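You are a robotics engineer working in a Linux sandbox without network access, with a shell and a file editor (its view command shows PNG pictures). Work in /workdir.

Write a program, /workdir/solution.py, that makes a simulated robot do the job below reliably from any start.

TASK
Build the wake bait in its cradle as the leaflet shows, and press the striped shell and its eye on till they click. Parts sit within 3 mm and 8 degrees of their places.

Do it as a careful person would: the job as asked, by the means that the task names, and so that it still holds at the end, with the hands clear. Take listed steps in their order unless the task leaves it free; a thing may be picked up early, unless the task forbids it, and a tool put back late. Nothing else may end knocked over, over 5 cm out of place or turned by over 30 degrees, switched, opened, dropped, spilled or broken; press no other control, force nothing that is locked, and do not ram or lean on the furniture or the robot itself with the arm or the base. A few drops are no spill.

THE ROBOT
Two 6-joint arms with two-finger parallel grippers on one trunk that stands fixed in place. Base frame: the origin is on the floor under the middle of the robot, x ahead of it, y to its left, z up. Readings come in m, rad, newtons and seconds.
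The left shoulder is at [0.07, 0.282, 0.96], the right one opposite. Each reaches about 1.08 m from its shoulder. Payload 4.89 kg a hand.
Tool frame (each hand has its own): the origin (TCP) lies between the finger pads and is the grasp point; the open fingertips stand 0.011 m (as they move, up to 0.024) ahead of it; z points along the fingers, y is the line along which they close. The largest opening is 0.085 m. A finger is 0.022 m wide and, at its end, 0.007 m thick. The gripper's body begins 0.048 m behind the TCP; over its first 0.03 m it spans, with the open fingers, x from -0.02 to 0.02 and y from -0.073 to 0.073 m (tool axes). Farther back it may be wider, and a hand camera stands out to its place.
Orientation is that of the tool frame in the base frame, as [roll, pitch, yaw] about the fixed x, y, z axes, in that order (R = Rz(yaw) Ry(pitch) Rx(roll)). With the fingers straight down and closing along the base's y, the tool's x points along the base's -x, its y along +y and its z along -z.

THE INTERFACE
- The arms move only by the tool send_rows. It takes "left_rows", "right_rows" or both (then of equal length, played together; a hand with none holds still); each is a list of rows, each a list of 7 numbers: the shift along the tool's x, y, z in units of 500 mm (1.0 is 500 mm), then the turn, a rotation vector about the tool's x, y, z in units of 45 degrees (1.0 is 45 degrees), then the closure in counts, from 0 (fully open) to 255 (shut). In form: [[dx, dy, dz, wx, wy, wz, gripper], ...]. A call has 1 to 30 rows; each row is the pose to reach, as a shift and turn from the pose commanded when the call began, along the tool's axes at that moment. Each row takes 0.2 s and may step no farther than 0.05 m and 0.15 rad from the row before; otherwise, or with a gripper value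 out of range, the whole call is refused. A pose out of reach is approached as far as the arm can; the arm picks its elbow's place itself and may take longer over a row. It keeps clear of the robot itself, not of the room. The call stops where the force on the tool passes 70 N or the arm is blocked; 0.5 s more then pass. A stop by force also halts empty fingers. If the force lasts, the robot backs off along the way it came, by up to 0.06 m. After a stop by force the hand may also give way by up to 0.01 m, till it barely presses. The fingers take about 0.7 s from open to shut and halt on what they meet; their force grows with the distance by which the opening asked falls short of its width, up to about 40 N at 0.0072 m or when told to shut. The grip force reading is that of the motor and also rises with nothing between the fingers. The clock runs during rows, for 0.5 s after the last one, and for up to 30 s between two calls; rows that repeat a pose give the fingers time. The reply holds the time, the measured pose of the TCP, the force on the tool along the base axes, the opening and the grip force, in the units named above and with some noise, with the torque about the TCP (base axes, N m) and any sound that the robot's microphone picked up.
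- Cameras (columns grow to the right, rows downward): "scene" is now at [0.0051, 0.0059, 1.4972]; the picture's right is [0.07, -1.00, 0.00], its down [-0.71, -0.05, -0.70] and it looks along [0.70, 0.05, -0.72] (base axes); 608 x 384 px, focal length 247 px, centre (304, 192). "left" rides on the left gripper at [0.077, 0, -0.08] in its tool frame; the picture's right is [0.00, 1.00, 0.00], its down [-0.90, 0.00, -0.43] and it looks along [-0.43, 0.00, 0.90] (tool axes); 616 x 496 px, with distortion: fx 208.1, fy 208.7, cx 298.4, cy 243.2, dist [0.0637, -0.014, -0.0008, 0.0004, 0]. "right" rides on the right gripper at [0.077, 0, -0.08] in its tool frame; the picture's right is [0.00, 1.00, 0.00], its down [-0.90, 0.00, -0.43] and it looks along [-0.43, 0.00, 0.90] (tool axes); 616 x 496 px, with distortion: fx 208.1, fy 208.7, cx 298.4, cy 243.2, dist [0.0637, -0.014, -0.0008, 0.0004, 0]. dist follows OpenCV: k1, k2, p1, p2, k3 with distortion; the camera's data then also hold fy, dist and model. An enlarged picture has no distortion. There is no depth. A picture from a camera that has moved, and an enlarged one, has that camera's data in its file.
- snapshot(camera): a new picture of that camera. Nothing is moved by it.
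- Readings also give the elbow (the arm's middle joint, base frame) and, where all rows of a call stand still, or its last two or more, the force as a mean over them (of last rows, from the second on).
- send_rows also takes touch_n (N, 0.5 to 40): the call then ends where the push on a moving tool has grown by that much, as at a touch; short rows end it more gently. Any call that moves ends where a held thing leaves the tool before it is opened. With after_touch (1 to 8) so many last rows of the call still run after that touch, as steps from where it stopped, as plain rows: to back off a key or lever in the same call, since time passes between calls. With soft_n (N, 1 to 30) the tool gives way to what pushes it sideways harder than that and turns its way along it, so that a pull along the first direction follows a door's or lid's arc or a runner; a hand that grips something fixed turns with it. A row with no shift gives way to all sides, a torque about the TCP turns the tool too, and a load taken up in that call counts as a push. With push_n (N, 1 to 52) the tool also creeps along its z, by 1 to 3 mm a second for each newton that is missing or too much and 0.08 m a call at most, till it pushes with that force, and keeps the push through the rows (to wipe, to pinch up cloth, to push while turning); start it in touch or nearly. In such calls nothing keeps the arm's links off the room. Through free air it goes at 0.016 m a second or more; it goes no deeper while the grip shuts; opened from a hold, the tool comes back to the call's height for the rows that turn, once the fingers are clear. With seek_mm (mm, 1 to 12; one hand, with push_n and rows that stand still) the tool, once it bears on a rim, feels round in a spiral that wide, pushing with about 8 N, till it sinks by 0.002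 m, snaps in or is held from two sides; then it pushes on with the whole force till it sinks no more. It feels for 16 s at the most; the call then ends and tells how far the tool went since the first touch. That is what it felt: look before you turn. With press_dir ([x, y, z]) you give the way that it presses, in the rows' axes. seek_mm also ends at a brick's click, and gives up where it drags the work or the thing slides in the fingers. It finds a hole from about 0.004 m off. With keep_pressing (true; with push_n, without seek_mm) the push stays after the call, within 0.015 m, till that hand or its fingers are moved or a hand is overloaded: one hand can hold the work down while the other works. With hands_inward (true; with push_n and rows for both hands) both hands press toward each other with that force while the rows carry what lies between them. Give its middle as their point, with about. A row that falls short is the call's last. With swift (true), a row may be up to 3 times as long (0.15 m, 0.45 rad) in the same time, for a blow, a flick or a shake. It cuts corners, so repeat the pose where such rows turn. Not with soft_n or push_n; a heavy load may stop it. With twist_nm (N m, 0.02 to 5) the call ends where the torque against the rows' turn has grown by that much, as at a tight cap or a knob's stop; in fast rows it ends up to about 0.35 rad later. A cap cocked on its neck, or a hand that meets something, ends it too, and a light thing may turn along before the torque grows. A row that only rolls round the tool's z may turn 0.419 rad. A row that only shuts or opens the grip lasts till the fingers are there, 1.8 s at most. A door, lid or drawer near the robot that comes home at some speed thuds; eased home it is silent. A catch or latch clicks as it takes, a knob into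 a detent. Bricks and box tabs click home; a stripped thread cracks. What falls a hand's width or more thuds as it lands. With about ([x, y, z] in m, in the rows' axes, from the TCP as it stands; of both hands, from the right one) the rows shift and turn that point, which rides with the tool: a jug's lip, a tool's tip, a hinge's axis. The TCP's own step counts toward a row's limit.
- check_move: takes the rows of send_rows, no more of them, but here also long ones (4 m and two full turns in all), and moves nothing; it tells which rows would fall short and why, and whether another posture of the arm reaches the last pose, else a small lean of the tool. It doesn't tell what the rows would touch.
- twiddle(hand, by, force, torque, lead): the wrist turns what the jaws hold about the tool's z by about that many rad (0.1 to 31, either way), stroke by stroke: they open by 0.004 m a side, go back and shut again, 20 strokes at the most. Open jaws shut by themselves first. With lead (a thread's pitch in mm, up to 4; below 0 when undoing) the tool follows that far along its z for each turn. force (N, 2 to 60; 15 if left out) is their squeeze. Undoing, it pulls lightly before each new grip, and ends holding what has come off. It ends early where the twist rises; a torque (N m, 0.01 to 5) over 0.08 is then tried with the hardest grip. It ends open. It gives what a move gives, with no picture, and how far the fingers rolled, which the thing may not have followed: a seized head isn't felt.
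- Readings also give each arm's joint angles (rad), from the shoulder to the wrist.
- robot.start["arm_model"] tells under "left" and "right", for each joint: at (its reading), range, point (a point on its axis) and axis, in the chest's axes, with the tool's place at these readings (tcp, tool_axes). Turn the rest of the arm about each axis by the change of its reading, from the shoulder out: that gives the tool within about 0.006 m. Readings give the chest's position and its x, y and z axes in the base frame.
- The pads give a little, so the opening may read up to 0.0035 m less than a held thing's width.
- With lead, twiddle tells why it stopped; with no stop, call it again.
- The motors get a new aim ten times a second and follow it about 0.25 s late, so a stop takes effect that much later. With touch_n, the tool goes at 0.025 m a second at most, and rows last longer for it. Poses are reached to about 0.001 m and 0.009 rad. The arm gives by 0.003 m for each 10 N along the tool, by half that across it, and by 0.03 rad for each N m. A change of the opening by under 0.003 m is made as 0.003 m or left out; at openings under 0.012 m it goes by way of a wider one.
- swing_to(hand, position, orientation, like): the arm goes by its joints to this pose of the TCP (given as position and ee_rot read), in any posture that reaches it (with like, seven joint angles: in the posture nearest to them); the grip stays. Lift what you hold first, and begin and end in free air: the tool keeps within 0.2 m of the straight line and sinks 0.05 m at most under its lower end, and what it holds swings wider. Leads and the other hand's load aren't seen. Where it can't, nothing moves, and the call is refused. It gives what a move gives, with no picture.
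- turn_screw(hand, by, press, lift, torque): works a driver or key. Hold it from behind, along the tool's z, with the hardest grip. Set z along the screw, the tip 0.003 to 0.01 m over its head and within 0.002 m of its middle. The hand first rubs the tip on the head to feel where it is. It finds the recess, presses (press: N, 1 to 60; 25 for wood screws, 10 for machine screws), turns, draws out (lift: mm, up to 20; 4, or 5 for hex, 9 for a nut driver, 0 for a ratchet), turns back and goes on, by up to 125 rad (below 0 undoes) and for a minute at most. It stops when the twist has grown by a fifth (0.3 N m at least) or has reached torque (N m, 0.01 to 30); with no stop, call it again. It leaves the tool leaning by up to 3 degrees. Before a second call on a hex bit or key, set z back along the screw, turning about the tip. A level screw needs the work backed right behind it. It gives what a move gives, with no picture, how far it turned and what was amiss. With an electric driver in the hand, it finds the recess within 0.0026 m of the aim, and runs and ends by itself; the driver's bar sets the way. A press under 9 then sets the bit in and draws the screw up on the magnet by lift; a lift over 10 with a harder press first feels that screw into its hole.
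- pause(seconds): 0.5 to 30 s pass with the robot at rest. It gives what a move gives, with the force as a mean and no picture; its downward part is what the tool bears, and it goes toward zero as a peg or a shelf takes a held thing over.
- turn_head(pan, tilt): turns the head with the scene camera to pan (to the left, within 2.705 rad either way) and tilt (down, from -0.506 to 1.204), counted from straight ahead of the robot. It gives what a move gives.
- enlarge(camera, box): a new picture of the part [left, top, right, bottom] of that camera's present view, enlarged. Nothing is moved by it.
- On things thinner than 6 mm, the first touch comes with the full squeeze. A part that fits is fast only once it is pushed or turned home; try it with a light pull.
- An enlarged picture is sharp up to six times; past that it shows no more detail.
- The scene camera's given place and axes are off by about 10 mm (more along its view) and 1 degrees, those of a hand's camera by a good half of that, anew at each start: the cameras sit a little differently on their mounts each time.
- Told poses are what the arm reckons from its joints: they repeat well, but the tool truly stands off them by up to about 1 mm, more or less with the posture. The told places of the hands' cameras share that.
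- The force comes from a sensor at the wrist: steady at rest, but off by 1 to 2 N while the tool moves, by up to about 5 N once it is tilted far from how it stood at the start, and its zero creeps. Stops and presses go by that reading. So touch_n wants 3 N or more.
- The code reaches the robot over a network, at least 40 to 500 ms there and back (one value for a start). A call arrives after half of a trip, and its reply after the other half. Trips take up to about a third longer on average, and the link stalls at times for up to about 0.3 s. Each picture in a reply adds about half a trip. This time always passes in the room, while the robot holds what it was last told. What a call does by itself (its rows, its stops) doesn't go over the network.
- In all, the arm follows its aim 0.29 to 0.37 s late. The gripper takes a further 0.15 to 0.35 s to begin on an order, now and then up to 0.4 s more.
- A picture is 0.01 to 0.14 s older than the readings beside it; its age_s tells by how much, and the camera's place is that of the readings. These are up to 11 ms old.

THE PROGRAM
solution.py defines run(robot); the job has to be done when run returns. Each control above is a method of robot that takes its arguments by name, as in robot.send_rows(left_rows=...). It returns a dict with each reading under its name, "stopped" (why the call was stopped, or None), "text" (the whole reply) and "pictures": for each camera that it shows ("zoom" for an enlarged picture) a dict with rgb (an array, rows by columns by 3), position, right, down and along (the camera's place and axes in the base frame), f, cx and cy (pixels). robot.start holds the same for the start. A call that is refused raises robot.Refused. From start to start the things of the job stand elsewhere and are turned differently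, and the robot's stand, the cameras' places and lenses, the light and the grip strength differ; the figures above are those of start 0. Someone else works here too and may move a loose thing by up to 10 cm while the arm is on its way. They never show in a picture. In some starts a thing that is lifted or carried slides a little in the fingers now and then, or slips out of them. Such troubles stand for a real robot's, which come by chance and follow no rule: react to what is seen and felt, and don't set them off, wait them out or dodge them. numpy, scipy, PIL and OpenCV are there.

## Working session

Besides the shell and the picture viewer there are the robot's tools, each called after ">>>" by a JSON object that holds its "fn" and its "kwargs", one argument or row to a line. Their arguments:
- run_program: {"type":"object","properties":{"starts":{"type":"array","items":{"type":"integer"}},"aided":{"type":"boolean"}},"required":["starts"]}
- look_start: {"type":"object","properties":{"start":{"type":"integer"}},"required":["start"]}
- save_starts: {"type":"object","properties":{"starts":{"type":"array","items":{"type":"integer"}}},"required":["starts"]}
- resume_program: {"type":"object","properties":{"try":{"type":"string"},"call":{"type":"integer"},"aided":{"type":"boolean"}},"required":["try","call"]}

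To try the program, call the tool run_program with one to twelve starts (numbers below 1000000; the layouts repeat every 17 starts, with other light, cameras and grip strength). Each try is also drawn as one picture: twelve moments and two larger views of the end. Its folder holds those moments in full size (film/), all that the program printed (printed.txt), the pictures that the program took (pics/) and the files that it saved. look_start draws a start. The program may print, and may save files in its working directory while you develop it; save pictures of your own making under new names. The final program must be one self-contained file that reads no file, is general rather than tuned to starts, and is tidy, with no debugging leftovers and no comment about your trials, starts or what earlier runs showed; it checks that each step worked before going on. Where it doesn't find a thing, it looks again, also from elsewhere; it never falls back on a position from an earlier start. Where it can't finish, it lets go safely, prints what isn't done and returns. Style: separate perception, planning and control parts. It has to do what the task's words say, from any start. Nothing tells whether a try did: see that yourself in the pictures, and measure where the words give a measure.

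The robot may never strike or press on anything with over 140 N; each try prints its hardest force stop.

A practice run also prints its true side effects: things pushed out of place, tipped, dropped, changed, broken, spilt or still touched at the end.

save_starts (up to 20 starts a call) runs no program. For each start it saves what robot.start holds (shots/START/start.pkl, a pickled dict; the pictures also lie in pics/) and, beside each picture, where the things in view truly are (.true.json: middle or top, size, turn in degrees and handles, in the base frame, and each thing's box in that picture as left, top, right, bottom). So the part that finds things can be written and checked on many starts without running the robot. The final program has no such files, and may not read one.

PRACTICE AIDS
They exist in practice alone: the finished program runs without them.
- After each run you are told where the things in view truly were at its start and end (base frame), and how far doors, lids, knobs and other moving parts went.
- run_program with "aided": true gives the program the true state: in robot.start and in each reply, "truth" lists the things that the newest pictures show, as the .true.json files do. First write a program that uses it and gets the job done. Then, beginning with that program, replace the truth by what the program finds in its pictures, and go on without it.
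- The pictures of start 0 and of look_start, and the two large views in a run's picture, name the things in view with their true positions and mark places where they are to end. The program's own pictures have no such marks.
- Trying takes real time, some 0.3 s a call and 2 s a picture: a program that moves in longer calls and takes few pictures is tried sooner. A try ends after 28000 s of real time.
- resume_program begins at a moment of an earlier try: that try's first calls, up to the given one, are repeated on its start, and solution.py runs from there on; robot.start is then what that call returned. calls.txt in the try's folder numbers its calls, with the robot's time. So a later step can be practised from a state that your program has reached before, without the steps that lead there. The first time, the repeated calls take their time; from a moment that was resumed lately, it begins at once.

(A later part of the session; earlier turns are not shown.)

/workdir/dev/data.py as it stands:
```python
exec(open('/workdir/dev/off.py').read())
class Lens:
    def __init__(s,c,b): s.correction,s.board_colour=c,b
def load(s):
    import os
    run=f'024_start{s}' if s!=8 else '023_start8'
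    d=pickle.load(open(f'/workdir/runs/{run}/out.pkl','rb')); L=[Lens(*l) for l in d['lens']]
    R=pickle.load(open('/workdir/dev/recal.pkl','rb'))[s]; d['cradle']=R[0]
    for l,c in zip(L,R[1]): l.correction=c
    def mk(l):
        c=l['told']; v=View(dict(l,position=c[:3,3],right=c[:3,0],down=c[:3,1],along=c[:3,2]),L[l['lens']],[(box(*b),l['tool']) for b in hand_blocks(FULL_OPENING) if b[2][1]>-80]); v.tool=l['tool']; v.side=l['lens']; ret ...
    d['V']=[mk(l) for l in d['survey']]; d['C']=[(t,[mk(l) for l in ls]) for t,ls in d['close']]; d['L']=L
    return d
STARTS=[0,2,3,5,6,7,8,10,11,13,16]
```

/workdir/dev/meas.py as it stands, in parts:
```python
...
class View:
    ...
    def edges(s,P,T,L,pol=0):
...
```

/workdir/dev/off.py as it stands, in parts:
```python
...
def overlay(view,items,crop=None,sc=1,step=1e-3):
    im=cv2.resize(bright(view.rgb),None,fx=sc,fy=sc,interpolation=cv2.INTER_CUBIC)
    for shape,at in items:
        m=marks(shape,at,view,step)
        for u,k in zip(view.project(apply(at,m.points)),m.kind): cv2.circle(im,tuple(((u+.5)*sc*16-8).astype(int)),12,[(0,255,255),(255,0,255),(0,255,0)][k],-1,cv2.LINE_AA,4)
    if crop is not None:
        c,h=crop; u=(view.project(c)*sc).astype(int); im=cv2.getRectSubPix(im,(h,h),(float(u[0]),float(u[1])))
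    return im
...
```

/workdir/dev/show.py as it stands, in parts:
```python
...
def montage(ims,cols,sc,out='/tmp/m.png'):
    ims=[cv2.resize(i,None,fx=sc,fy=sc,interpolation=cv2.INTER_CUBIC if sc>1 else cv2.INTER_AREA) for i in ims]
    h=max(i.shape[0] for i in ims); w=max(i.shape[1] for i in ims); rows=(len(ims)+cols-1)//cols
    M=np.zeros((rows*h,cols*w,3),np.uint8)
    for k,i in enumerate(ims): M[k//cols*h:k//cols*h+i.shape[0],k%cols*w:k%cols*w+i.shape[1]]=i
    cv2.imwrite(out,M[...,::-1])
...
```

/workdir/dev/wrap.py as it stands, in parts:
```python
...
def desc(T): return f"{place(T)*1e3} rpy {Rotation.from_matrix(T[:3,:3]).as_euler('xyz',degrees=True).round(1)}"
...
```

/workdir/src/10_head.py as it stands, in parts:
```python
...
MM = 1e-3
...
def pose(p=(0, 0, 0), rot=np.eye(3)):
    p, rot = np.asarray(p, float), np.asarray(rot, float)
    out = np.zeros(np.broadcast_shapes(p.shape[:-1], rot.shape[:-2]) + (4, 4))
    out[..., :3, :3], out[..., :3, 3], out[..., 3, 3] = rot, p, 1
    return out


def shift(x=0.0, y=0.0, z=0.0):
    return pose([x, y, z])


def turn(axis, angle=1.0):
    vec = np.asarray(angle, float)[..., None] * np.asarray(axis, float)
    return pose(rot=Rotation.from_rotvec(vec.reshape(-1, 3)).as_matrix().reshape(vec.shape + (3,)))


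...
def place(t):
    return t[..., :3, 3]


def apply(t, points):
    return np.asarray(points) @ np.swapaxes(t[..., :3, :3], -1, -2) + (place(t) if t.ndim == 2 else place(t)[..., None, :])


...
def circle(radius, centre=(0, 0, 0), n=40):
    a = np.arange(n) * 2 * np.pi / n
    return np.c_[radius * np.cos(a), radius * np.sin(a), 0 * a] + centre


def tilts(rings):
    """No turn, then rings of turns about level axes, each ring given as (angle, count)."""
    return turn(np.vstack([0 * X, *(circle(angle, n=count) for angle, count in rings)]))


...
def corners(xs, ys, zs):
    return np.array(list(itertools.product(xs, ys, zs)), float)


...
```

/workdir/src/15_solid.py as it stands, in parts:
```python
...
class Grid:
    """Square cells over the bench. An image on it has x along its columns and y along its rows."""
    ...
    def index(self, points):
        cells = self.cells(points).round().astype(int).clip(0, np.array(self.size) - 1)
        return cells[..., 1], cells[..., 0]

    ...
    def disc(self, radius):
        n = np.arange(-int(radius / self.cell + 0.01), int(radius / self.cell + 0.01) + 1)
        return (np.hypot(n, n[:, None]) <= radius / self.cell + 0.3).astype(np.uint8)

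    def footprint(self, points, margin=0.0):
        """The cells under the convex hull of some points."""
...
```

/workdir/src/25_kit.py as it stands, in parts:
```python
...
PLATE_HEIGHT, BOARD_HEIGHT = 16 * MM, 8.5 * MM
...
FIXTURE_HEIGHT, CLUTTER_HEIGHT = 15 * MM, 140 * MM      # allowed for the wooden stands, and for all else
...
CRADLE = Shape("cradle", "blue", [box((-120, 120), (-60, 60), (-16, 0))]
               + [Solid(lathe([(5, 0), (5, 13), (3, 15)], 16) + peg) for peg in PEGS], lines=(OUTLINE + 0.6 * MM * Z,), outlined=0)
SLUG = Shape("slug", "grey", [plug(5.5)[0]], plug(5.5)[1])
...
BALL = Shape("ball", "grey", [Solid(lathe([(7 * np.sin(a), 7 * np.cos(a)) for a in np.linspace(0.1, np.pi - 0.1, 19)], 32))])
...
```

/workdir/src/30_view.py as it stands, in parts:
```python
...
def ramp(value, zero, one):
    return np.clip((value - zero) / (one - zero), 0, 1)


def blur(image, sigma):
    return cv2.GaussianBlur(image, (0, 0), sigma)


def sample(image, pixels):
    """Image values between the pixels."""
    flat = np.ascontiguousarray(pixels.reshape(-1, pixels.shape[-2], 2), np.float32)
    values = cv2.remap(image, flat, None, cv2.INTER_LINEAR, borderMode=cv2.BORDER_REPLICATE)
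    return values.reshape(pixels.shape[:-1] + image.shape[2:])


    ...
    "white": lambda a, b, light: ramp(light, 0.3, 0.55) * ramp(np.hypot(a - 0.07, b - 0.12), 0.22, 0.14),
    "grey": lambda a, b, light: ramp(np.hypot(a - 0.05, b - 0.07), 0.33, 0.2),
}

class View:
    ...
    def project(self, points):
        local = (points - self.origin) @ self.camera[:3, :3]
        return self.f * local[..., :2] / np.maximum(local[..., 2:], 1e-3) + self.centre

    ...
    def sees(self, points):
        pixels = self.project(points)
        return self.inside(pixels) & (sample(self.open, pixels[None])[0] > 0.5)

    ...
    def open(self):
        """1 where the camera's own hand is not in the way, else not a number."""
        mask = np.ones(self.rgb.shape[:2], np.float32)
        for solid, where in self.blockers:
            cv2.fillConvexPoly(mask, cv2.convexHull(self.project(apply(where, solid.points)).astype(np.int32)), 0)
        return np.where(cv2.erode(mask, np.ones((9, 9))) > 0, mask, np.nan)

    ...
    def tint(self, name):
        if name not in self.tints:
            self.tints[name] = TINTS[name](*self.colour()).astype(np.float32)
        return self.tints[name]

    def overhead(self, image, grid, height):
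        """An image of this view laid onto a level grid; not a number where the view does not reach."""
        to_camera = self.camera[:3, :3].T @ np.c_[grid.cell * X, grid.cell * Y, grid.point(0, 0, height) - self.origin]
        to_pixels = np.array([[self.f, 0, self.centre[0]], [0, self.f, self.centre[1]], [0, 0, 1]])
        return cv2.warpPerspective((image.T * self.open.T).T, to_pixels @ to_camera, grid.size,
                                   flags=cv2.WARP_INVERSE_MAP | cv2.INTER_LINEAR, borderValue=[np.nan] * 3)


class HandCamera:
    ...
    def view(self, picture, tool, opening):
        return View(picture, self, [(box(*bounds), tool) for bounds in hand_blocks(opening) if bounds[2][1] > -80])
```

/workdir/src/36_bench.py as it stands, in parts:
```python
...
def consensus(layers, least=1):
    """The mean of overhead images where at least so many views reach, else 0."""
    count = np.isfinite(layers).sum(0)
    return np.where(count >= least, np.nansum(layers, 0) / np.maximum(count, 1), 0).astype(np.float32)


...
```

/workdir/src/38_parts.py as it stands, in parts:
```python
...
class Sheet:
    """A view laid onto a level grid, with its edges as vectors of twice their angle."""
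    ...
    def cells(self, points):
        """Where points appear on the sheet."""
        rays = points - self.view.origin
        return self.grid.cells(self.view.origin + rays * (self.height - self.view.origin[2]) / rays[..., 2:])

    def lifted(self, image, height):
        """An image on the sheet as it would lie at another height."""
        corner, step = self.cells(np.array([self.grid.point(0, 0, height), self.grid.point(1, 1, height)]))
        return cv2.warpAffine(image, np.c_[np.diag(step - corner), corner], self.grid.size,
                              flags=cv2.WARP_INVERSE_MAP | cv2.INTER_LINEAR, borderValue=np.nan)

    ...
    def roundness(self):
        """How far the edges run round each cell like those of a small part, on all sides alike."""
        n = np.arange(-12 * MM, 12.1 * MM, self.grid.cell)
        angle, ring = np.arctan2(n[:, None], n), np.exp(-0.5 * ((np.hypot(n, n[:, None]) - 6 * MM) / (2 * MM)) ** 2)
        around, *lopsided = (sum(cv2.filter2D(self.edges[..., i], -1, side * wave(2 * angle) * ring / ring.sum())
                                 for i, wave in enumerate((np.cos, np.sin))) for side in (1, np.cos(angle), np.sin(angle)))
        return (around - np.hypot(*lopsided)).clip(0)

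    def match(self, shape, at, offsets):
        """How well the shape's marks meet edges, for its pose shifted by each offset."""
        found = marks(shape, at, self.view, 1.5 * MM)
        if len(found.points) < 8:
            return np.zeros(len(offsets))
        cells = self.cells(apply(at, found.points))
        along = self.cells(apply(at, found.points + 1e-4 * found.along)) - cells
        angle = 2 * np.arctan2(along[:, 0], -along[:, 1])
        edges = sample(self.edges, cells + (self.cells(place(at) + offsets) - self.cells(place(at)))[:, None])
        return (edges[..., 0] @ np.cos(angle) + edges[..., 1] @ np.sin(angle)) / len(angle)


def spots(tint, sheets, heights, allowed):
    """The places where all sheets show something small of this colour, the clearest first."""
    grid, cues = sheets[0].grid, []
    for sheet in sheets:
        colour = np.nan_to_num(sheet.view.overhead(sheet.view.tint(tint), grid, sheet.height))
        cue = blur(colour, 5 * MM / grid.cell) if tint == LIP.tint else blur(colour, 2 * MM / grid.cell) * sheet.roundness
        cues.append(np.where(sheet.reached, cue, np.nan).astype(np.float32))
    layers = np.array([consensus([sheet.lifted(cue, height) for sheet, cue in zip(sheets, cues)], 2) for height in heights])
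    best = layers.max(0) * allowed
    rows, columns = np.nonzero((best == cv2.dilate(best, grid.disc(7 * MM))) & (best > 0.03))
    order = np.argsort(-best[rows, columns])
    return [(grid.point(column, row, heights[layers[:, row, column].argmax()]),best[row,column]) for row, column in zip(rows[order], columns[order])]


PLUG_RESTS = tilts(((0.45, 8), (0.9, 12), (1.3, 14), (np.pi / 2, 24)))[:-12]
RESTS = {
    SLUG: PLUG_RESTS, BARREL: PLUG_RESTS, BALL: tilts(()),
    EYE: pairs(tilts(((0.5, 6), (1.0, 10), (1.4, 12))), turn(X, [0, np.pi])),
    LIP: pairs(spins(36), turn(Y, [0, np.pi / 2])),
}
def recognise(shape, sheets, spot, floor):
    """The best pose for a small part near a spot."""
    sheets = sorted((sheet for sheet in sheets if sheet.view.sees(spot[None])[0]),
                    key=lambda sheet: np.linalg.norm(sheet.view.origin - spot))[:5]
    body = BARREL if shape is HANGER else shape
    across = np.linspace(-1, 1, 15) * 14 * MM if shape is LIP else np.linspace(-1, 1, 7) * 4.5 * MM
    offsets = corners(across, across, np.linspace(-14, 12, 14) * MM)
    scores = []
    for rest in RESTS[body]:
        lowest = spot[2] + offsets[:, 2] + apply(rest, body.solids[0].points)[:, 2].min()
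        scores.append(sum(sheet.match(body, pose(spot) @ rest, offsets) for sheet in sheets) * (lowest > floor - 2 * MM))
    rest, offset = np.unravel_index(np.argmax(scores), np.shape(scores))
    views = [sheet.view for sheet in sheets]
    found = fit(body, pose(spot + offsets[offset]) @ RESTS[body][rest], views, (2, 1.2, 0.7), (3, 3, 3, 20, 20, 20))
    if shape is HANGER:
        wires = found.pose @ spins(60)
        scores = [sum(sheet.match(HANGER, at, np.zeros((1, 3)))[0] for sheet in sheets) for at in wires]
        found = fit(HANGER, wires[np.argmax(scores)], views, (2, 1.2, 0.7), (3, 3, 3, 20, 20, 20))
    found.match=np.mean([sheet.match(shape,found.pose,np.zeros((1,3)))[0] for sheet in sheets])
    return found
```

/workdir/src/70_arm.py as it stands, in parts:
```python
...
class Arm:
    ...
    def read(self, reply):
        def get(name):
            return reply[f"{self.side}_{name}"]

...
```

```bash
cd /workdir; cat > /tmp/a.py <<'E'
exec(open('/workdir/dev/data.py').read())
ims=[]
for s in (0,8,16,3):
    d=load(s); C=d['cradle']; B=np.array([t['centre'] for t in d['truth'] if 'lip' in t['name']][0]); g=Grid(B+[0.05,0.245,0],(0.23,0.34),1*MM); z=C[2,3]-PLATE_HEIGHT-BOARD_HEIGHT; t0=time.time()
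    S=[Sheet(v,g,z+0.018) for v in d['V']]; ok=~g.footprint(apply(C,CRADLE.solids[0].points))
    print([(t['name'],t['yaw'],t['size']) for t in d['truth'] if 'shell' in t['name']])
    cues=[np.where(sh.reached,blur(np.nan_to_num(sh.view.overhead(sh.view.tint('grey'),g,sh.height)),2)*sh.roundness,np.nan).astype(np.float32) for sh in S]
    m=np.max([consensus([sh.lifted(c,z+h) for sh,c in zip(S,cues)],2) for h in np.arange(6,36,3)*MM],0)
    m=np.dstack([(m*600).clip(0,255).astype(np.uint8)]*3)
    for t in d['truth']:
        if any(k in t['name'] for k in('slug','ball')): cv2.circle(m,tuple((g.cells(np.array(t['centre']))).astype(int)),14,(255,0,0))
    ims.append(np.ascontiguousarray(m[::-1,::-1].transpose(1,0,2)))
montage(ims,2,1.1)
E
python3 /tmp/a.py
```

```text
[('pocketed lure shell', -88.0, [0.19, 0.053, 0.018]), ('striped lure shell', -17.0, [0.19, 0.053, 0.018])]
[('pocketed lure shell', -88.0, [0.19, 0.053, 0.018]), ('striped lure shell', -92.0, [0.19, 0.053, 0.018])]
[('pocketed lure shell', -88.0, [0.19, 0.053, 0.018]), ('striped lure shell', 83.0, [0.19, 0.053, 0.018])]
[('pocketed lure shell', 94.0, [0.19, 0.053, 0.018]), ('striped lure shell', -94.0, [0.19, 0.053, 0.018])]
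```

View /tmp/m.png

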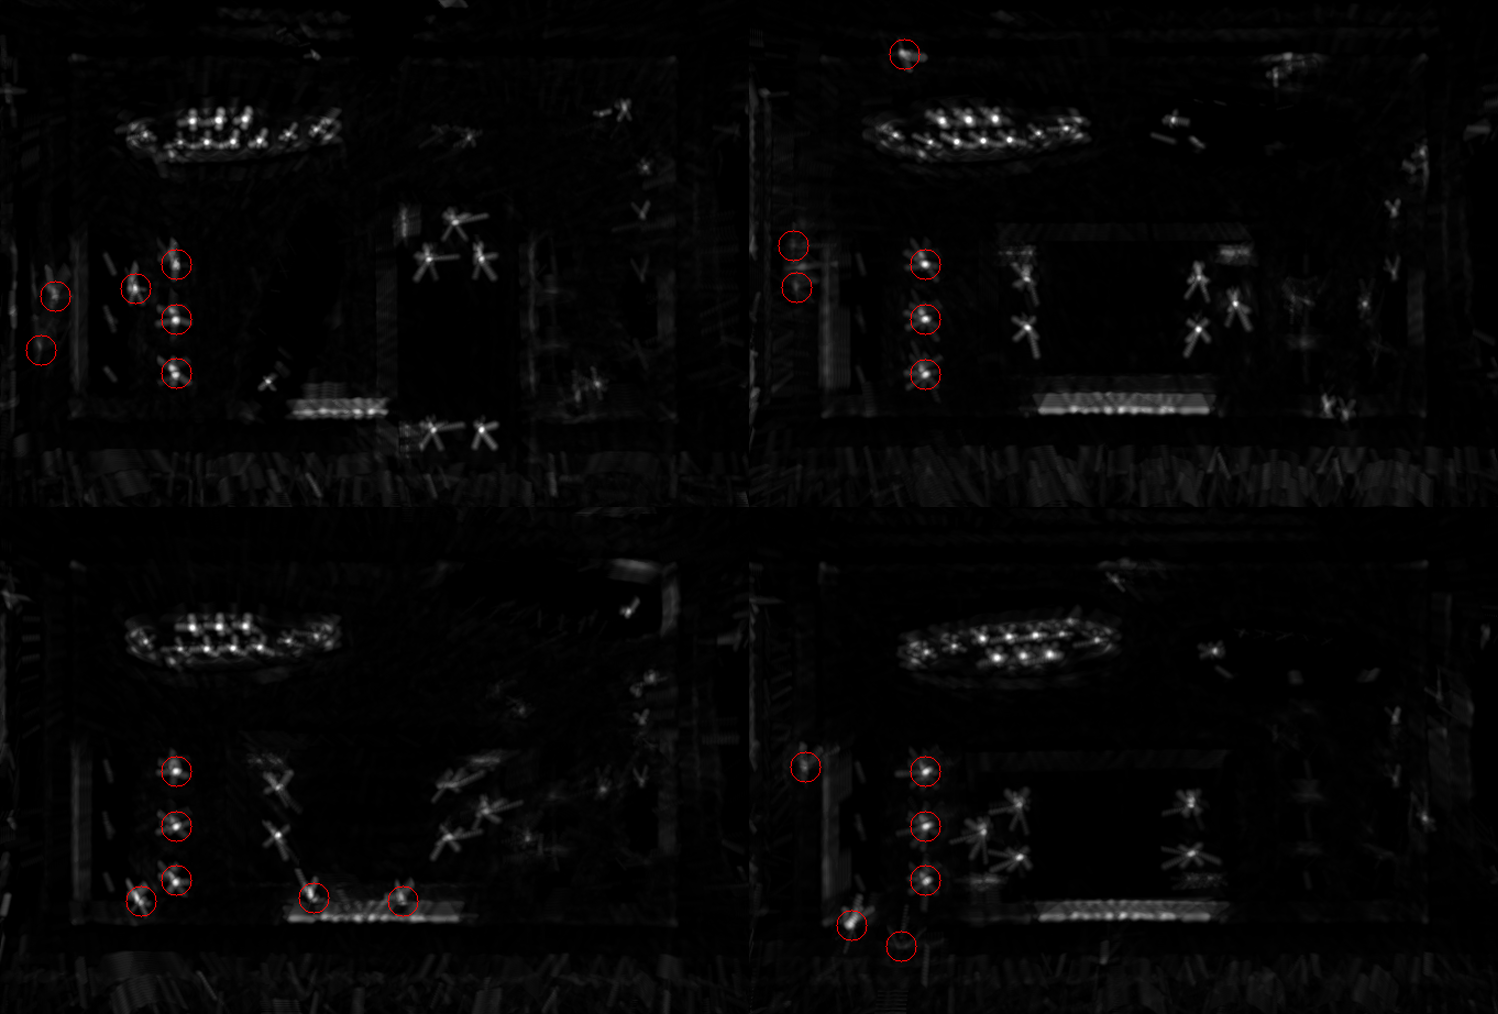

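```bash
cd /workdir; cat > /tmp/a.py <<'E'
exec(open('/workdir/dev/data.py').read())
def corner(sh,sg):
    e=blur(sh.edges,sg); return blur(np.hypot(sh.edges[...,0],sh.edges[...,1]),sg)-np.hypot(e[...,0],e[...,1])
def ring(self,r,w):
    n = np.arange(-14 * MM, 14.1 * MM, self.grid.cell)
    angle, ring = np.arctan2(n[:, None], n), np.exp(-0.5 * ((np.hypot(n, n[:, None]) - r * MM) / (w * MM)) ** 2)
    around, *lopsided = (sum(cv2.filter2D(self.edges[..., i], -1, side * wave(2 * angle) * ring / ring.sum()) for i, wave in enumerate((np.cos, np.sin))) for side in (1, np.cos(angle), np.sin(angle)))
    return (around - np.hypot(*lopsided)).clip(0)
VAR={'round':lambda s:s.roundness,'r7':lambda s:ring(s,7.5,2.5),'r8':lambda s:ring(s,8,2),'c4':lambda s:corner(s,4),'mix':lambda s:ring(s,7.5,2.5)+.5*corner(s,4)}
for s in STARTS:
    d=load(s); C=d['cradle']; B=np.array([t['centre'] for t in d['truth'] if 'lip' in t['name']][0])+[0.016,0.245,0]; g=Grid(B+[0.02,0,0],(0.22,0.33),1*MM); z=C[2,3]-PLATE_HEIGHT-BOARD_HEIGHT; t0=time.time()
    S=[Sheet(v,g,z+0.018) for v in d['V']]; ok=~g.footprint(apply(C,CRADLE.solids[0].points))
    ground=z+BOARD_HEIGHT*g.footprint(B+corners((-.17,.17),(-.28,.28),(0,)))
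    for t in d['truth']:
        if 'shell' in t['name']: ok&=~g.footprint(apply(pose(t['centre'])@turn(Z,np.radians(t['yaw'])),corners((-.095,.095),(-.026,.026),(0,))))
    T=[t for t in d['truth'] if 'slug' in t['name']]; line=f'{s} {[int(t["tilt"]) for t in T]} '
    tint=[blur(np.nan_to_num(sh.view.overhead(sh.view.tint('grey'),g,sh.height)),2) for sh in S]; H=z+np.arange(6,33,3)*MM
    for k,fn in VAR.items():
        cues=[np.where(sh.reached,t*fn(sh),np.nan).astype(np.float32) for sh,t in zip(S,tint)]
        best=np.max([consensus([sh.lifted(c,h) for sh,c in zip(S,cues)],2)*(h>ground+0.005) for h in H],0)*ok
        r,c=np.nonzero((best == cv2.dilate(best, g.disc(7 * MM))) & (best > 0.03)); o=np.argsort(-best[r,c]); P=g.corner+np.c_[c[o],r[o]]*g.cell
        line+=f' | {k} '
        for t in T:
            e=np.linalg.norm(P-t['centre'][:2],axis=1); i=e.argmin(); line+=f'{i}({e[i]*1e3:.0f}) '
    print(line)
E
python3 /tmp/a.py
```

```text
0 [0, 90, 0]  | round 9(1) 26(4) 1(1)  | r7 4(3) 6(4) 3(1)  | r8 3(3) 4(4) 9(1)  | c4 7(9) 13(8) 2(4)  | mix 5(4) 23(8) 3(1) 
2 [0, 0, 0]  | round 4(0) 7(1) 3(1)  | r7 5(3) 23(0) 4(1)  | r8 5(3) 28(2) 3(2)  | c4 3(2) 11(2) 4(10)  | mix 7(4) 18(0) 2(1) 
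3 [0, 90, 0]  | round 9(2) 69(11) 3(6)  | r7 9(2) 44(6) 4(6)  | r8 9(2) 44(5) 4(6)  | c4 9(6) 28(7) 6(2)  | mix 9(3) 32(7) 4(6) 
5 [0, 0, 0]  | round 2(2) 10(1) 9(5)  | r7 4(1) 13(4) 7(4)  | r8 4(1) 12(4) 8(4)  | c4 1(6) 6(6) 10(9)  | mix 4(1) 12(4) 8(6) 
6 [0, 0, 0]  | round 4(1) 3(2) 6(1)  | r7 3(0) 4(0) 6(3)  | r8 2(0) 3(0) 6(1)  | c4 3(8) 0(8) 9(6)  | mix 6(1) 5(0) 8(3) 
7 [90, 0, 0]  | round 24(4) 3(3) 4(1)  | r7 15(2) 3(2) 4(1)  | r8 14(1) 3(2) 4(1)  | c4 13(11) 4(4) 0(8)  | mix 12(10) 3(2) 7(1) 
8 [90, 0, 90]  | round 29(0) 3(2) 36(1)  | r7 6(1) 3(1) 15(0)  | r8 6(1) 3(1) 14(0)  | c4 5(9) 9(5) 11(9)  | mix 20(1) 6(1) 19(8) 
10 [0, 0, 0]  | round 5(0) 3(1) 4(1)  | r7 10(5) 4(0) 3(1)  | r8 13(4) 4(1) 3(1)  | c4 6(3) 1(7) 12(5)  | mix 8(4) 3(1) 4(1) 
11 [0, 0, 0]  | round 3(0) 10(1) 19(2)  | r7 2(0) 10(4) 5(16)  | r8 2(1) 12(4) 6(16)  | c4 12(2) 7(12) 2(9)  | mix 3(0) 9(4) 7(15) 
13 [0, 0, 0]  | round 32(3) 6(1) 3(1)  | r7 5(15) 3(3) 13(2)  | r8 5(15) 3(3) 12(0)  | c4 2(13) 6(6) 5(2)  | mix 5(15) 4(3) 8(8) 
16 [0, 0, 0]  | round 3(2) 7(2) 8(3)  | r7 9(8) 15(3) 11(4)  | r8 11(8) 20(4) 15(4)  | c4 4(8) 3(3) 7(5)  | mix 5(8) 10(3) 8(4) 
```

```bash
cd /workdir; python3 - <<'E'
p='src/38_parts.py'; s=open(p).read()
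s=s.replace('''        n = np.arange(-12 * MM, 12.1 * MM, self.grid.cell)
        angle, ring = np.arctan2(n[:, None], n), np.exp(-0.5 * ((np.hypot(n, n[:, None]) - 6 * MM) / (2 * MM)) ** 2)
        around, *lopsided = (sum(cv2.filter2D(self.edges[..., i], -1, side * wave(2 * angle) * ring / ring.sum())
                                 for i, wave in enumerate((np.cos, np.sin))) for side in (1, np.cos(angle), np.sin(angle)))
        return (around - np.hypot(*lopsided)).clip(0)
''','''        n = np.arange(-14 * MM, 14.1 * MM, self.grid.cell)
        angle, ring = np.arctan2(n[:, None], n), np.exp(-0.5 * ((np.hypot(n, n[:, None]) - RR * MM) / (RW * MM)) ** 2)
        waves = [np.cos(2 * angle), np.sin(2 * angle), np.cos(angle), np.sin(angle), 1]
        *harmonics, mean = (sum(cv2.filter2D(self.edges[..., i], -1, wave * waves[i] * ring / ring.sum()) for i in (0, 1))
                            for wave in waves)
        return (mean - np.maximum(KK*np.hypot(*harmonics[:2]), np.hypot(*harmonics[2:]))).clip(0)
''')
s=s.replace('''        return (edges[..., 0] @ np.cos(angle) + edges[..., 1] @ np.sin(angle)) / len(angle)
''','''        wave = np.c_[np.cos(angle), np.sin(angle)].astype(np.float32)
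        met = (edges[..., 0] * wave[:, 0] + edges[..., 1] * wave[:, 1]).clip(-0.2, 0.6)
        return met.mean(1) - 0.7 * np.linalg.norm(met @ (wave - wave.mean(0)), axis=1) / len(wave)
''')
s=s.replace('def spots(tint, sheets, heights, allowed):','def spots(tint, sheets, ground, allowed):')
s=s.replace('''    layers = np.array([consensus([sheet.lifted(cue, height) for sheet, cue in zip(sheets, cues)], 2) for height in heights])
''','''    heights = np.arange(ground.min() + 6 * MM, ground.max() + 26 * MM, 3 * MM)
    layers = np.array([consensus([sheet.lifted(cue, height) for sheet, cue in zip(sheets, cues)], 2) * (height > ground + 5 * MM)
                       for height in heights])
''')
s=s.replace("PLUG_RESTS = tilts(((0.45, 8), (0.9, 12), (1.3, 14), (np.pi / 2, 24)))[:-12]","PLUG_RESTS = tilts(((0.7, 8), (np.pi / 2, 24)))[:-12]")
s=s.replace('''    offsets = corners(across, across, np.linspace(-14, 12, 14) * MM)
    scores = []
    for rest in RESTS[body]:
        lowest = spot[2] + offsets[:, 2] + apply(rest, body.solids[0].points)[:, 2].min()
        scores.append(sum(sheet.match(body, pose(spot) @ rest, offsets) for sheet in sheets) * (lowest > floor - 2 * MM))
''','''    offsets = corners(across, across, np.arange(0, FIXTURE_HEIGHT, 2 * MM))
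    points = np.vstack([solid.points for solid in body.solids])
    rests = [shift(*spot[:2], floor - apply(rest, points)[:, 2].min()) @ rest for rest in RESTS[body]]
    scores = [sum(sheet.match(body, rest, offsets) for sheet in sheets) for rest in rests]
''').replace("pose(spot + offsets[offset]) @ RESTS[body][rest]","pose(offsets[offset]) @ rests[rest]")
open(p,'w').write(s)
E
cat > /tmp/a.py <<'E'
exec(open('/workdir/dev/data.py').read())
RR,RW,KK=map(float,sys.argv[1:4])
for s in STARTS:
    d=load(s); C=d['cradle']; B=np.array([t['centre'] for t in d['truth'] if 'lip' in t['name']][0])+[0.016,0.245,0]; g=Grid(B+[0.02,0,0],(0.22,0.33),1*MM); z=C[2,3]-PLATE_HEIGHT-BOARD_HEIGHT; t0=time.time()
    S=[Sheet(v,g,z+0.018) for v in d['V']]; ok=~g.footprint(apply(C,CRADLE.solids[0].points))
    ground=z+BOARD_HEIGHT*g.footprint(B+corners((-.17,.17),(-.28,.28),(0,)))
    for t in d['truth']:
        if 'shell' in t['name']: ok&=~g.footprint(apply(pose(t['centre'])@turn(Z,np.radians(t['yaw'])),corners((-.095,.095),(-.026,.026),(0,))))
    P=spots('grey',S,ground,ok)[:40]; R=[]
    for k,(p,sc) in enumerate(P):
        f=max((recognise(sh,S,p,ground[g.index(p)]) for sh in(SLUG,BALL)),key=lambda f:f.match); p=place(f.pose)
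        T=[t for t in d['truth'] if ('slug' if f.shape is SLUG else 'rattle') in t['name']]
        e=[np.linalg.norm((p-t['centre'])) for t in T]; i=np.argmin(e); tl=np.degrees(np.arccos(f.pose[2,2])); tt=T[i].get('tilt',0)
        r=f'{f.shape.name[0]}{k}/{f.match*100:.0f}/{f.support*100:.0f}'
        if all(np.linalg.norm(p-q)>0.007 or f.match>m for m,_,q in R): R=[x for x in R if np.linalg.norm(p-x[2])>0.007]+[(f.match,f'[{r} t{tl:.0f}:{tt:.0f}]' if e[i]<.008 else r,p)]
    print(s,' '.join(r[1] for r in sorted(R,key=lambda r:-r[0])[:10]),'t %.1f'%(time.time()-t0))
E
python3 /tmp/a.py 7 2.5 1
```

```text
0 b5/60/77 [b0/45/39 t1:0] [b1/44/37 t2:0] [b2/40/56 t2:0] [s3/40/66 t1:0] s27/39/53 [s4/38/71 t4:0] [s14/37/67 t91:90] b28/37/29 b29/35/32 t 8.9
2 b9/58/89 [s5/46/69 t0:0] [s4/46/70 t1:0] s33/46/57 [b0/45/73 t1:0] [s19/43/77 t1:0] [b1/42/65 t1:0] b35/41/33 b39/39/35 s2/38/46 t 7.8
3 s33/52/58 b5/51/73 [b1/45/68 t2:0] [b0/44/59 t3:0] b38/42/33 [b2/41/51 t1:0] [s9/38/56 t3:0] s16/32/55 b4/31/60 s7/27/75 t 8.5
5 [s4/45/74 t1:0] [b1/44/63 t3:0] [b0/43/66 t3:0] s36/42/49 [b2/42/49 t1:0] [s5/42/73 t2:0] b29/41/38 [s8/39/61 t3:0] s17/38/49 b34/38/36 t 7.0
6 b11/57/86 [b1/46/49 t1:0] [b0/46/62 t5:0] s39/41/54 [s4/41/74 t1:0] s25/39/63 s32/39/60 [s5/39/63 t2:0] s2/38/69 s27/37/63 t 7.9
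7 b11/59/91 [b0/43/58 t3:0] [s3/42/73 t0:0] [b2/42/55 t6:0] [s5/38/63 t40:0] [b1/36/58 t2:0] b32/36/43 s25/34/49 s9/32/61 s17/29/66 t 8.4
8 b6/58/71 s31/50/56 [b0/46/59 t3:0] [b1/45/53 t8:0] [b2/41/46 t2:0] [s27/36/67 t93:90] [s37/35/71 t92:90] s25/33/50 [s5/32/51 t3:0] s18/30/47 t 8.2
10 b21/60/91 [s5/46/78 t1:0] s24/44/58 s34/44/49 [b1/43/54 t5:0] [s3/42/73 t4:0] [b0/42/52 t5:0] [b2/41/49 t6:0] [s4/40/65 t5:0] s25/36/53 t 7.9
11 s35/53/66 b15/51/81 [b0/46/55 t2:0] [b1/44/57 t6:0] s24/40/52 [s3/40/64 t3:0] [s11/36/66 t2:0] [b2/36/48 t7:0] s23/33/53 s8/31/74 t 7.7
13 b23/59/79 [b1/45/77 t2:0] [b2/45/67 t4:0] [b0/43/44 t3:0] [s3/43/74 t2:0] [s5/39/69 t1:0] b38/38/34 b25/38/33 b21/37/27 s37/34/53 t 7.7
16 b14/55/49 [b0/44/59 t1:0] [b2/42/58 t2:0] [b1/41/59 t2:0] b37/40/25 [s4/38/43 t6:0] b28/34/55 b36/33/35 [s15/32/66 t6:0] [s5/32/44 t37:0] t 8.9
```

```bash
cd /workdir; python3 - <<'E'
p='src/38_parts.py'; s=open(p).read()
s=s.replace('''    return found
''','''    inner = apply(found.pose, body.solids[0].middle + 0.6 * (body.solids[0].points - body.solids[0].middle))
    found.tint=np.mean([sample(view.tint(shape.tint), view.project(inner)[None]).mean() for view in views])
    return found
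''')
open(p,'w').write(s)
p='/tmp/a.py'; s=open(p).read()
s=s.replace("[:40]","[:90]").replace("/{f.support*100:.0f}'","/{f.support*100:.0f}/{f.tint*100:.0f}'; f.match*=ramp(f.tint,0.5,0.8)").replace("[:10])","[:9])")
open(p,'w').write(s)
E
python3 /tmp/a.py 6 2 0.7 > /tmp/o1 & python3 /tmp/a.py 7 2.5 1 > /tmp/o2; wait; cat /tmp/o1 /tmp/o2
```

```text
0 [b2/47/40/100 t4:0] [b0/45/39/100 t1:0] [s1/40/66/91 t1:0] [s8/39/74/100 t2:0] [s41/38/67/100 t91:90] [b3/37/50/100 t2:0] s7/29/70/100 b78/25/45/100 b88/24/47/97 t 14.2
2 [s4/46/69/100 t0:0] [s3/46/71/100 t1:0] [b0/45/73/100 t1:0] [s7/43/77/100 t1:0] [b1/42/65/100 t1:0] s2/40/50/95 s6/32/69/100 b5/30/37/100 s10/29/51/100 t 12.5
3 [b1/45/67/100 t1:0] [b0/44/59/100 t3:0] [b2/41/51/100 t1:0] [s9/34/60/100 t3:0] b5/31/60/100 s6/30/63/100 b40/28/41/100 s11/26/72/100 [s3/24/52/100 t31:0] t 15.9
5 [s2/45/74/100 t1:0] [b1/44/63/100 t3:0] [b0/43/66/100 t3:0] [s9/42/72/100 t1:0] [b3/42/49/100 t1:0] [s14/38/59/100 t44:0] [s12/36/58/100 t3:0] b4/36/66/100 s6/31/72/100 t 14.5
6 [b0/46/62/100 t5:0] [b1/45/47/100 t1:0] [s3/41/74/100 t1:0] [s6/39/62/100 t2:0] s2/38/69/79 [s4/35/69/100 t1:0] s5/35/84/100 s7/30/89/100 b84/28/34/96 t 15.1
7 [b0/43/58/100 t3:0] [s4/42/72/100 t0:0] [b2/42/55/100 t6:0] [s5/39/60/100 t40:0] [b1/38/42/100 t5:0] s6/32/61/100 s14/29/66/100 b7/27/61/100 b84/26/37/100 t 16.3
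8 [b0/46/59/100 t3:0] [b1/45/53/100 t8:0] [b2/41/46/100 t2:0] [s3/34/53/100 t3:0] s9/30/61/100 s8/30/69/100 s4/28/68/100 b7/27/55/100 s5/27/55/100 t 16.2
10 [s5/46/79/100 t1:0] [b0/44/56/100 t5:0] [s3/42/72/100 t4:0] [b1/41/48/100 t6:0] [b2/39/55/100 t7:0] [s4/35/65/100 t4:0] s6/32/70/100 s10/31/73/100 s7/27/54/100 t 15.4
11 [b1/46/55/100 t2:0] [b0/44/57/100 t6:0] [s10/40/64/100 t2:0] s2/38/53/90 [s3/37/69/100 t0:0] s4/31/73/100 [s27/30/81/100 t1:0] s8/29/56/100 s6/28/73/100 t 14.5
13 [b1/45/67/100 t4:0] [b2/44/70/100 t2:0] [b0/43/44/100 t3:0] [s10/43/74/100 t2:0] [s3/39/71/100 t0:0] [s32/34/83/100 t4:0] s9/32/60/100 s4/30/75/100 s5/29/65/100 t 13.4
16 [b0/43/57/100 t2:0] [b2/42/58/100 t2:0] [b1/41/59/100 t2:0] [s3/41/59/100 t5:0] [s8/31/56/100 t6:0] [s9/27/58/100 t6:0] s4/27/35/100 s11/26/66/100 s12/25/58/100 t 15.5
0 [b0/45/39/100 t1:0] [b1/44/37/100 t2:0] [b2/40/56/100 t2:0] [s3/40/66/91 t1:0] [s4/38/71/100 t4:0] [s14/37/67/100 t91:90] s6/29/69/100 b8/28/32/91 s7/24/83/100 t 11.9
2 [s5/46/69/100 t0:0] [s4/46/70/100 t1:0] [b0/45/73/100 t1:0] [s19/43/77/100 t1:0] [b1/42/65/100 t1:0] s2/38/46/95 b3/31/37/100 s11/31/62/100 s6/29/49/100 t 10.5
3 [b1/45/68/100 t2:0] [b0/44/59/100 t3:0] [b2/41/51/100 t1:0] [s9/38/56/100 t3:0] b4/31/60/100 s7/27/75/100 s6/27/69/100 [s3/24/52/100 t31:0] s10/24/74/100 t 11.7
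5 [s4/45/74/100 t1:0] [b1/44/63/100 t3:0] [b0/43/66/100 t3:0] [b2/42/49/100 t1:0] [s5/42/73/100 t2:0] [s8/39/61/100 t3:0] [s14/37/57/100 t42:0] b3/34/70/100 b12/29/63/100 t 9.4
6 [b1/46/49/100 t1:0] [b0/46/62/100 t5:0] [s4/41/74/100 t1:0] [s5/39/63/100 t2:0] s2/38/69/79 [s3/36/71/100 t1:0] s9/34/78/100 s12/30/89/100 b70/28/34/96 t 13.3
7 [b0/43/58/100 t3:0] [s3/42/73/100 t0:0] [b2/42/55/100 t6:0] [s5/38/63/100 t40:0] [b1/36/58/100 t2:0] s9/32/61/100 s17/29/66/100 s47/28/62/100 b4/27/61/100 t 12.8
8 [b0/46/59/100 t3:0] [b1/45/53/100 t8:0] [b2/41/46/100 t2:0] [s27/36/67/100 t93:90] [s37/35/71/100 t92:90] [s5/32/51/100 t3:0] s7/30/69/100 b4/27/55/100 s22/27/55/100 t 15.9
10 [s5/46/78/100 t1:0] [b1/43/54/100 t5:0] [s3/42/73/100 t4:0] [b0/42/52/100 t5:0] [b2/41/49/100 t6:0] [s4/40/65/100 t5:0] s8/34/77/100 s10/31/73/100 s13/31/46/100 t 11.9
11 [b0/46/55/100 t2:0] [b1/44/57/100 t6:0] [s3/40/64/100 t3:0] [s11/36/66/100 t2:0] [b2/36/48/100 t7:0] s8/31/74/100 b6/28/60/100 s7/27/80/100 b5/25/52/100 t 8.9
13 [b1/45/77/100 t2:0] [b2/45/67/100 t4:0] [b0/43/44/100 t3:0] [s3/43/74/100 t2:0] [s5/39/69/100 t1:0] s17/32/60/100 s9/30/75/100 s6/29/65/100 b4/27/60/100 t 13.3
16 [b0/44/59/100 t1:0] [b2/42/58/100 t2:0] [b1/41/59/100 t2:0] [s4/38/43/100 t6:0] [s15/32/66/100 t6:0] [s5/32/44/100 t37:0] s16/28/40/86 s3/27/35/100 s12/26/66/100 t 10.6
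```

```bash
cd /workdir; python3 - <<'E'
p='src/30_view.py'; s=open(p).read()
s=s.replace('0.33, 0.2),\n','0.33, 0.2) * ramp(light, 0.8, 0.55),\n')
open(p,'w').write(s)
E
cat > /tmp/b.py <<'E'
exec(open('/workdir/dev/data.py').read())
RR,RW,KK=7,2.5,1; ims=[]
for s,sel in ((3,90),(7,90),(16,0),(3,0)):
    d=load(s); C=d['cradle']; z=C[2,3]-PLATE_HEIGHT-BOARD_HEIGHT
    for t in d['truth']:
      if 'slug' in t['name'] and t['tilt']==sel:
        c=np.array(t['centre']); g=Grid(c,0.04,MM); S=[Sheet(v,g,z+0.018) for v in d['V']]
        f=recognise(SLUG,S,c,z+BOARD_HEIGHT*(c[2]>0.753)); print(s,t,desc(f.pose),f.match,f.support,f.tint)
        V=sorted([v for v in d['V'] if v.sees(c[None])[0]],key=lambda v:np.linalg.norm(v.origin-c))
        ims+=[overlay(v,[(SLUG,f.pose)],(c,200),4,2e-3) for v in (V+V)[:5]]
montage(ims,5,1)
E
python3 /tmp/b.py
```

```text
3 {'name': 'ballast slug', 'centre': [0.612, 0.227, 0.746], 'size': [0.011, 0.011, 0.018], 'yaw': -93.0, 'tilt': 90, 'foot_top_z': [0.738, 0.753]} [610.539 226.912 744.565] rpy [-90.818  89.028 -91.819] 0.32275033 0.5247674584388733 0.8623725
7 {'name': 'ballast slug', 'centre': [0.603, 0.297, 0.745], 'size': [0.011, 0.011, 0.018], 'yaw': -90.0, 'tilt': 90, 'foot_top_z': [0.738, 0.753]} [601.044 296.381 745.069] rpy [87.923 83.426 87.086] 0.42417893 0.6944227973087801 0.8397441
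16 {'name': 'ballast slug', 'centre': [0.753, 0.237, 0.758], 'size': [0.011, 0.011, 0.018], 'yaw': -172.0, 'tilt': 0, 'foot_top_z': [0.749, 0.767]} [751.972 237.873 757.647] rpy [ 1.188 -1.664 -1.869] 0.38703972 0.5209656346349689 0.8359557
16 {'name': 'ballast slug', 'centre': [0.756, 0.08, 0.758], 'size': [0.011, 0.011, 0.018], 'yaw': 141.0, 'tilt': 0, 'foot_top_z': [0.749, 0.767]} [755.829  81.309 754.308] rpy [-96.599  67.095 -64.228] 0.28430837 0.46416038274765015 0.90504044
16 {'name': 'ballast slug', 'centre': [0.753, -0.001, 0.758], 'size': [0.011, 0.011, 0.018], 'yaw': -65.0, 'tilt': 0, 'foot_top_z': [0.749, 0.767]} [751.149  -0.827 759.135] rpy [-2.486  3.668  2.365] 0.256532 0.5360873891757421 0.9077414
3 {'name': 'ballast slug', 'centre': [0.775, 0.314, 0.749], 'size': [0.011, 0.011, 0.018], 'yaw': 60.0, 'tilt': 0, 'foot_top_z': [0.74, 0.758]} [773.372 314.305 748.893] rpy [-0.46   2.893 -2.546] 0.3629378 0.5826912522315979 0.9903097
3 {'name': 'ballast slug', 'centre': [0.631, 0.272, 0.758], 'size': [0.011, 0.011, 0.018], 'yaw': -75.0, 'tilt': 0, 'foot_top_z': [0.749, 0.767]} [630.202 270.973 757.108] rpy [ 2.401 -0.146  2.369] 0.35701254 0.6612928509712219 0.92204225
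```

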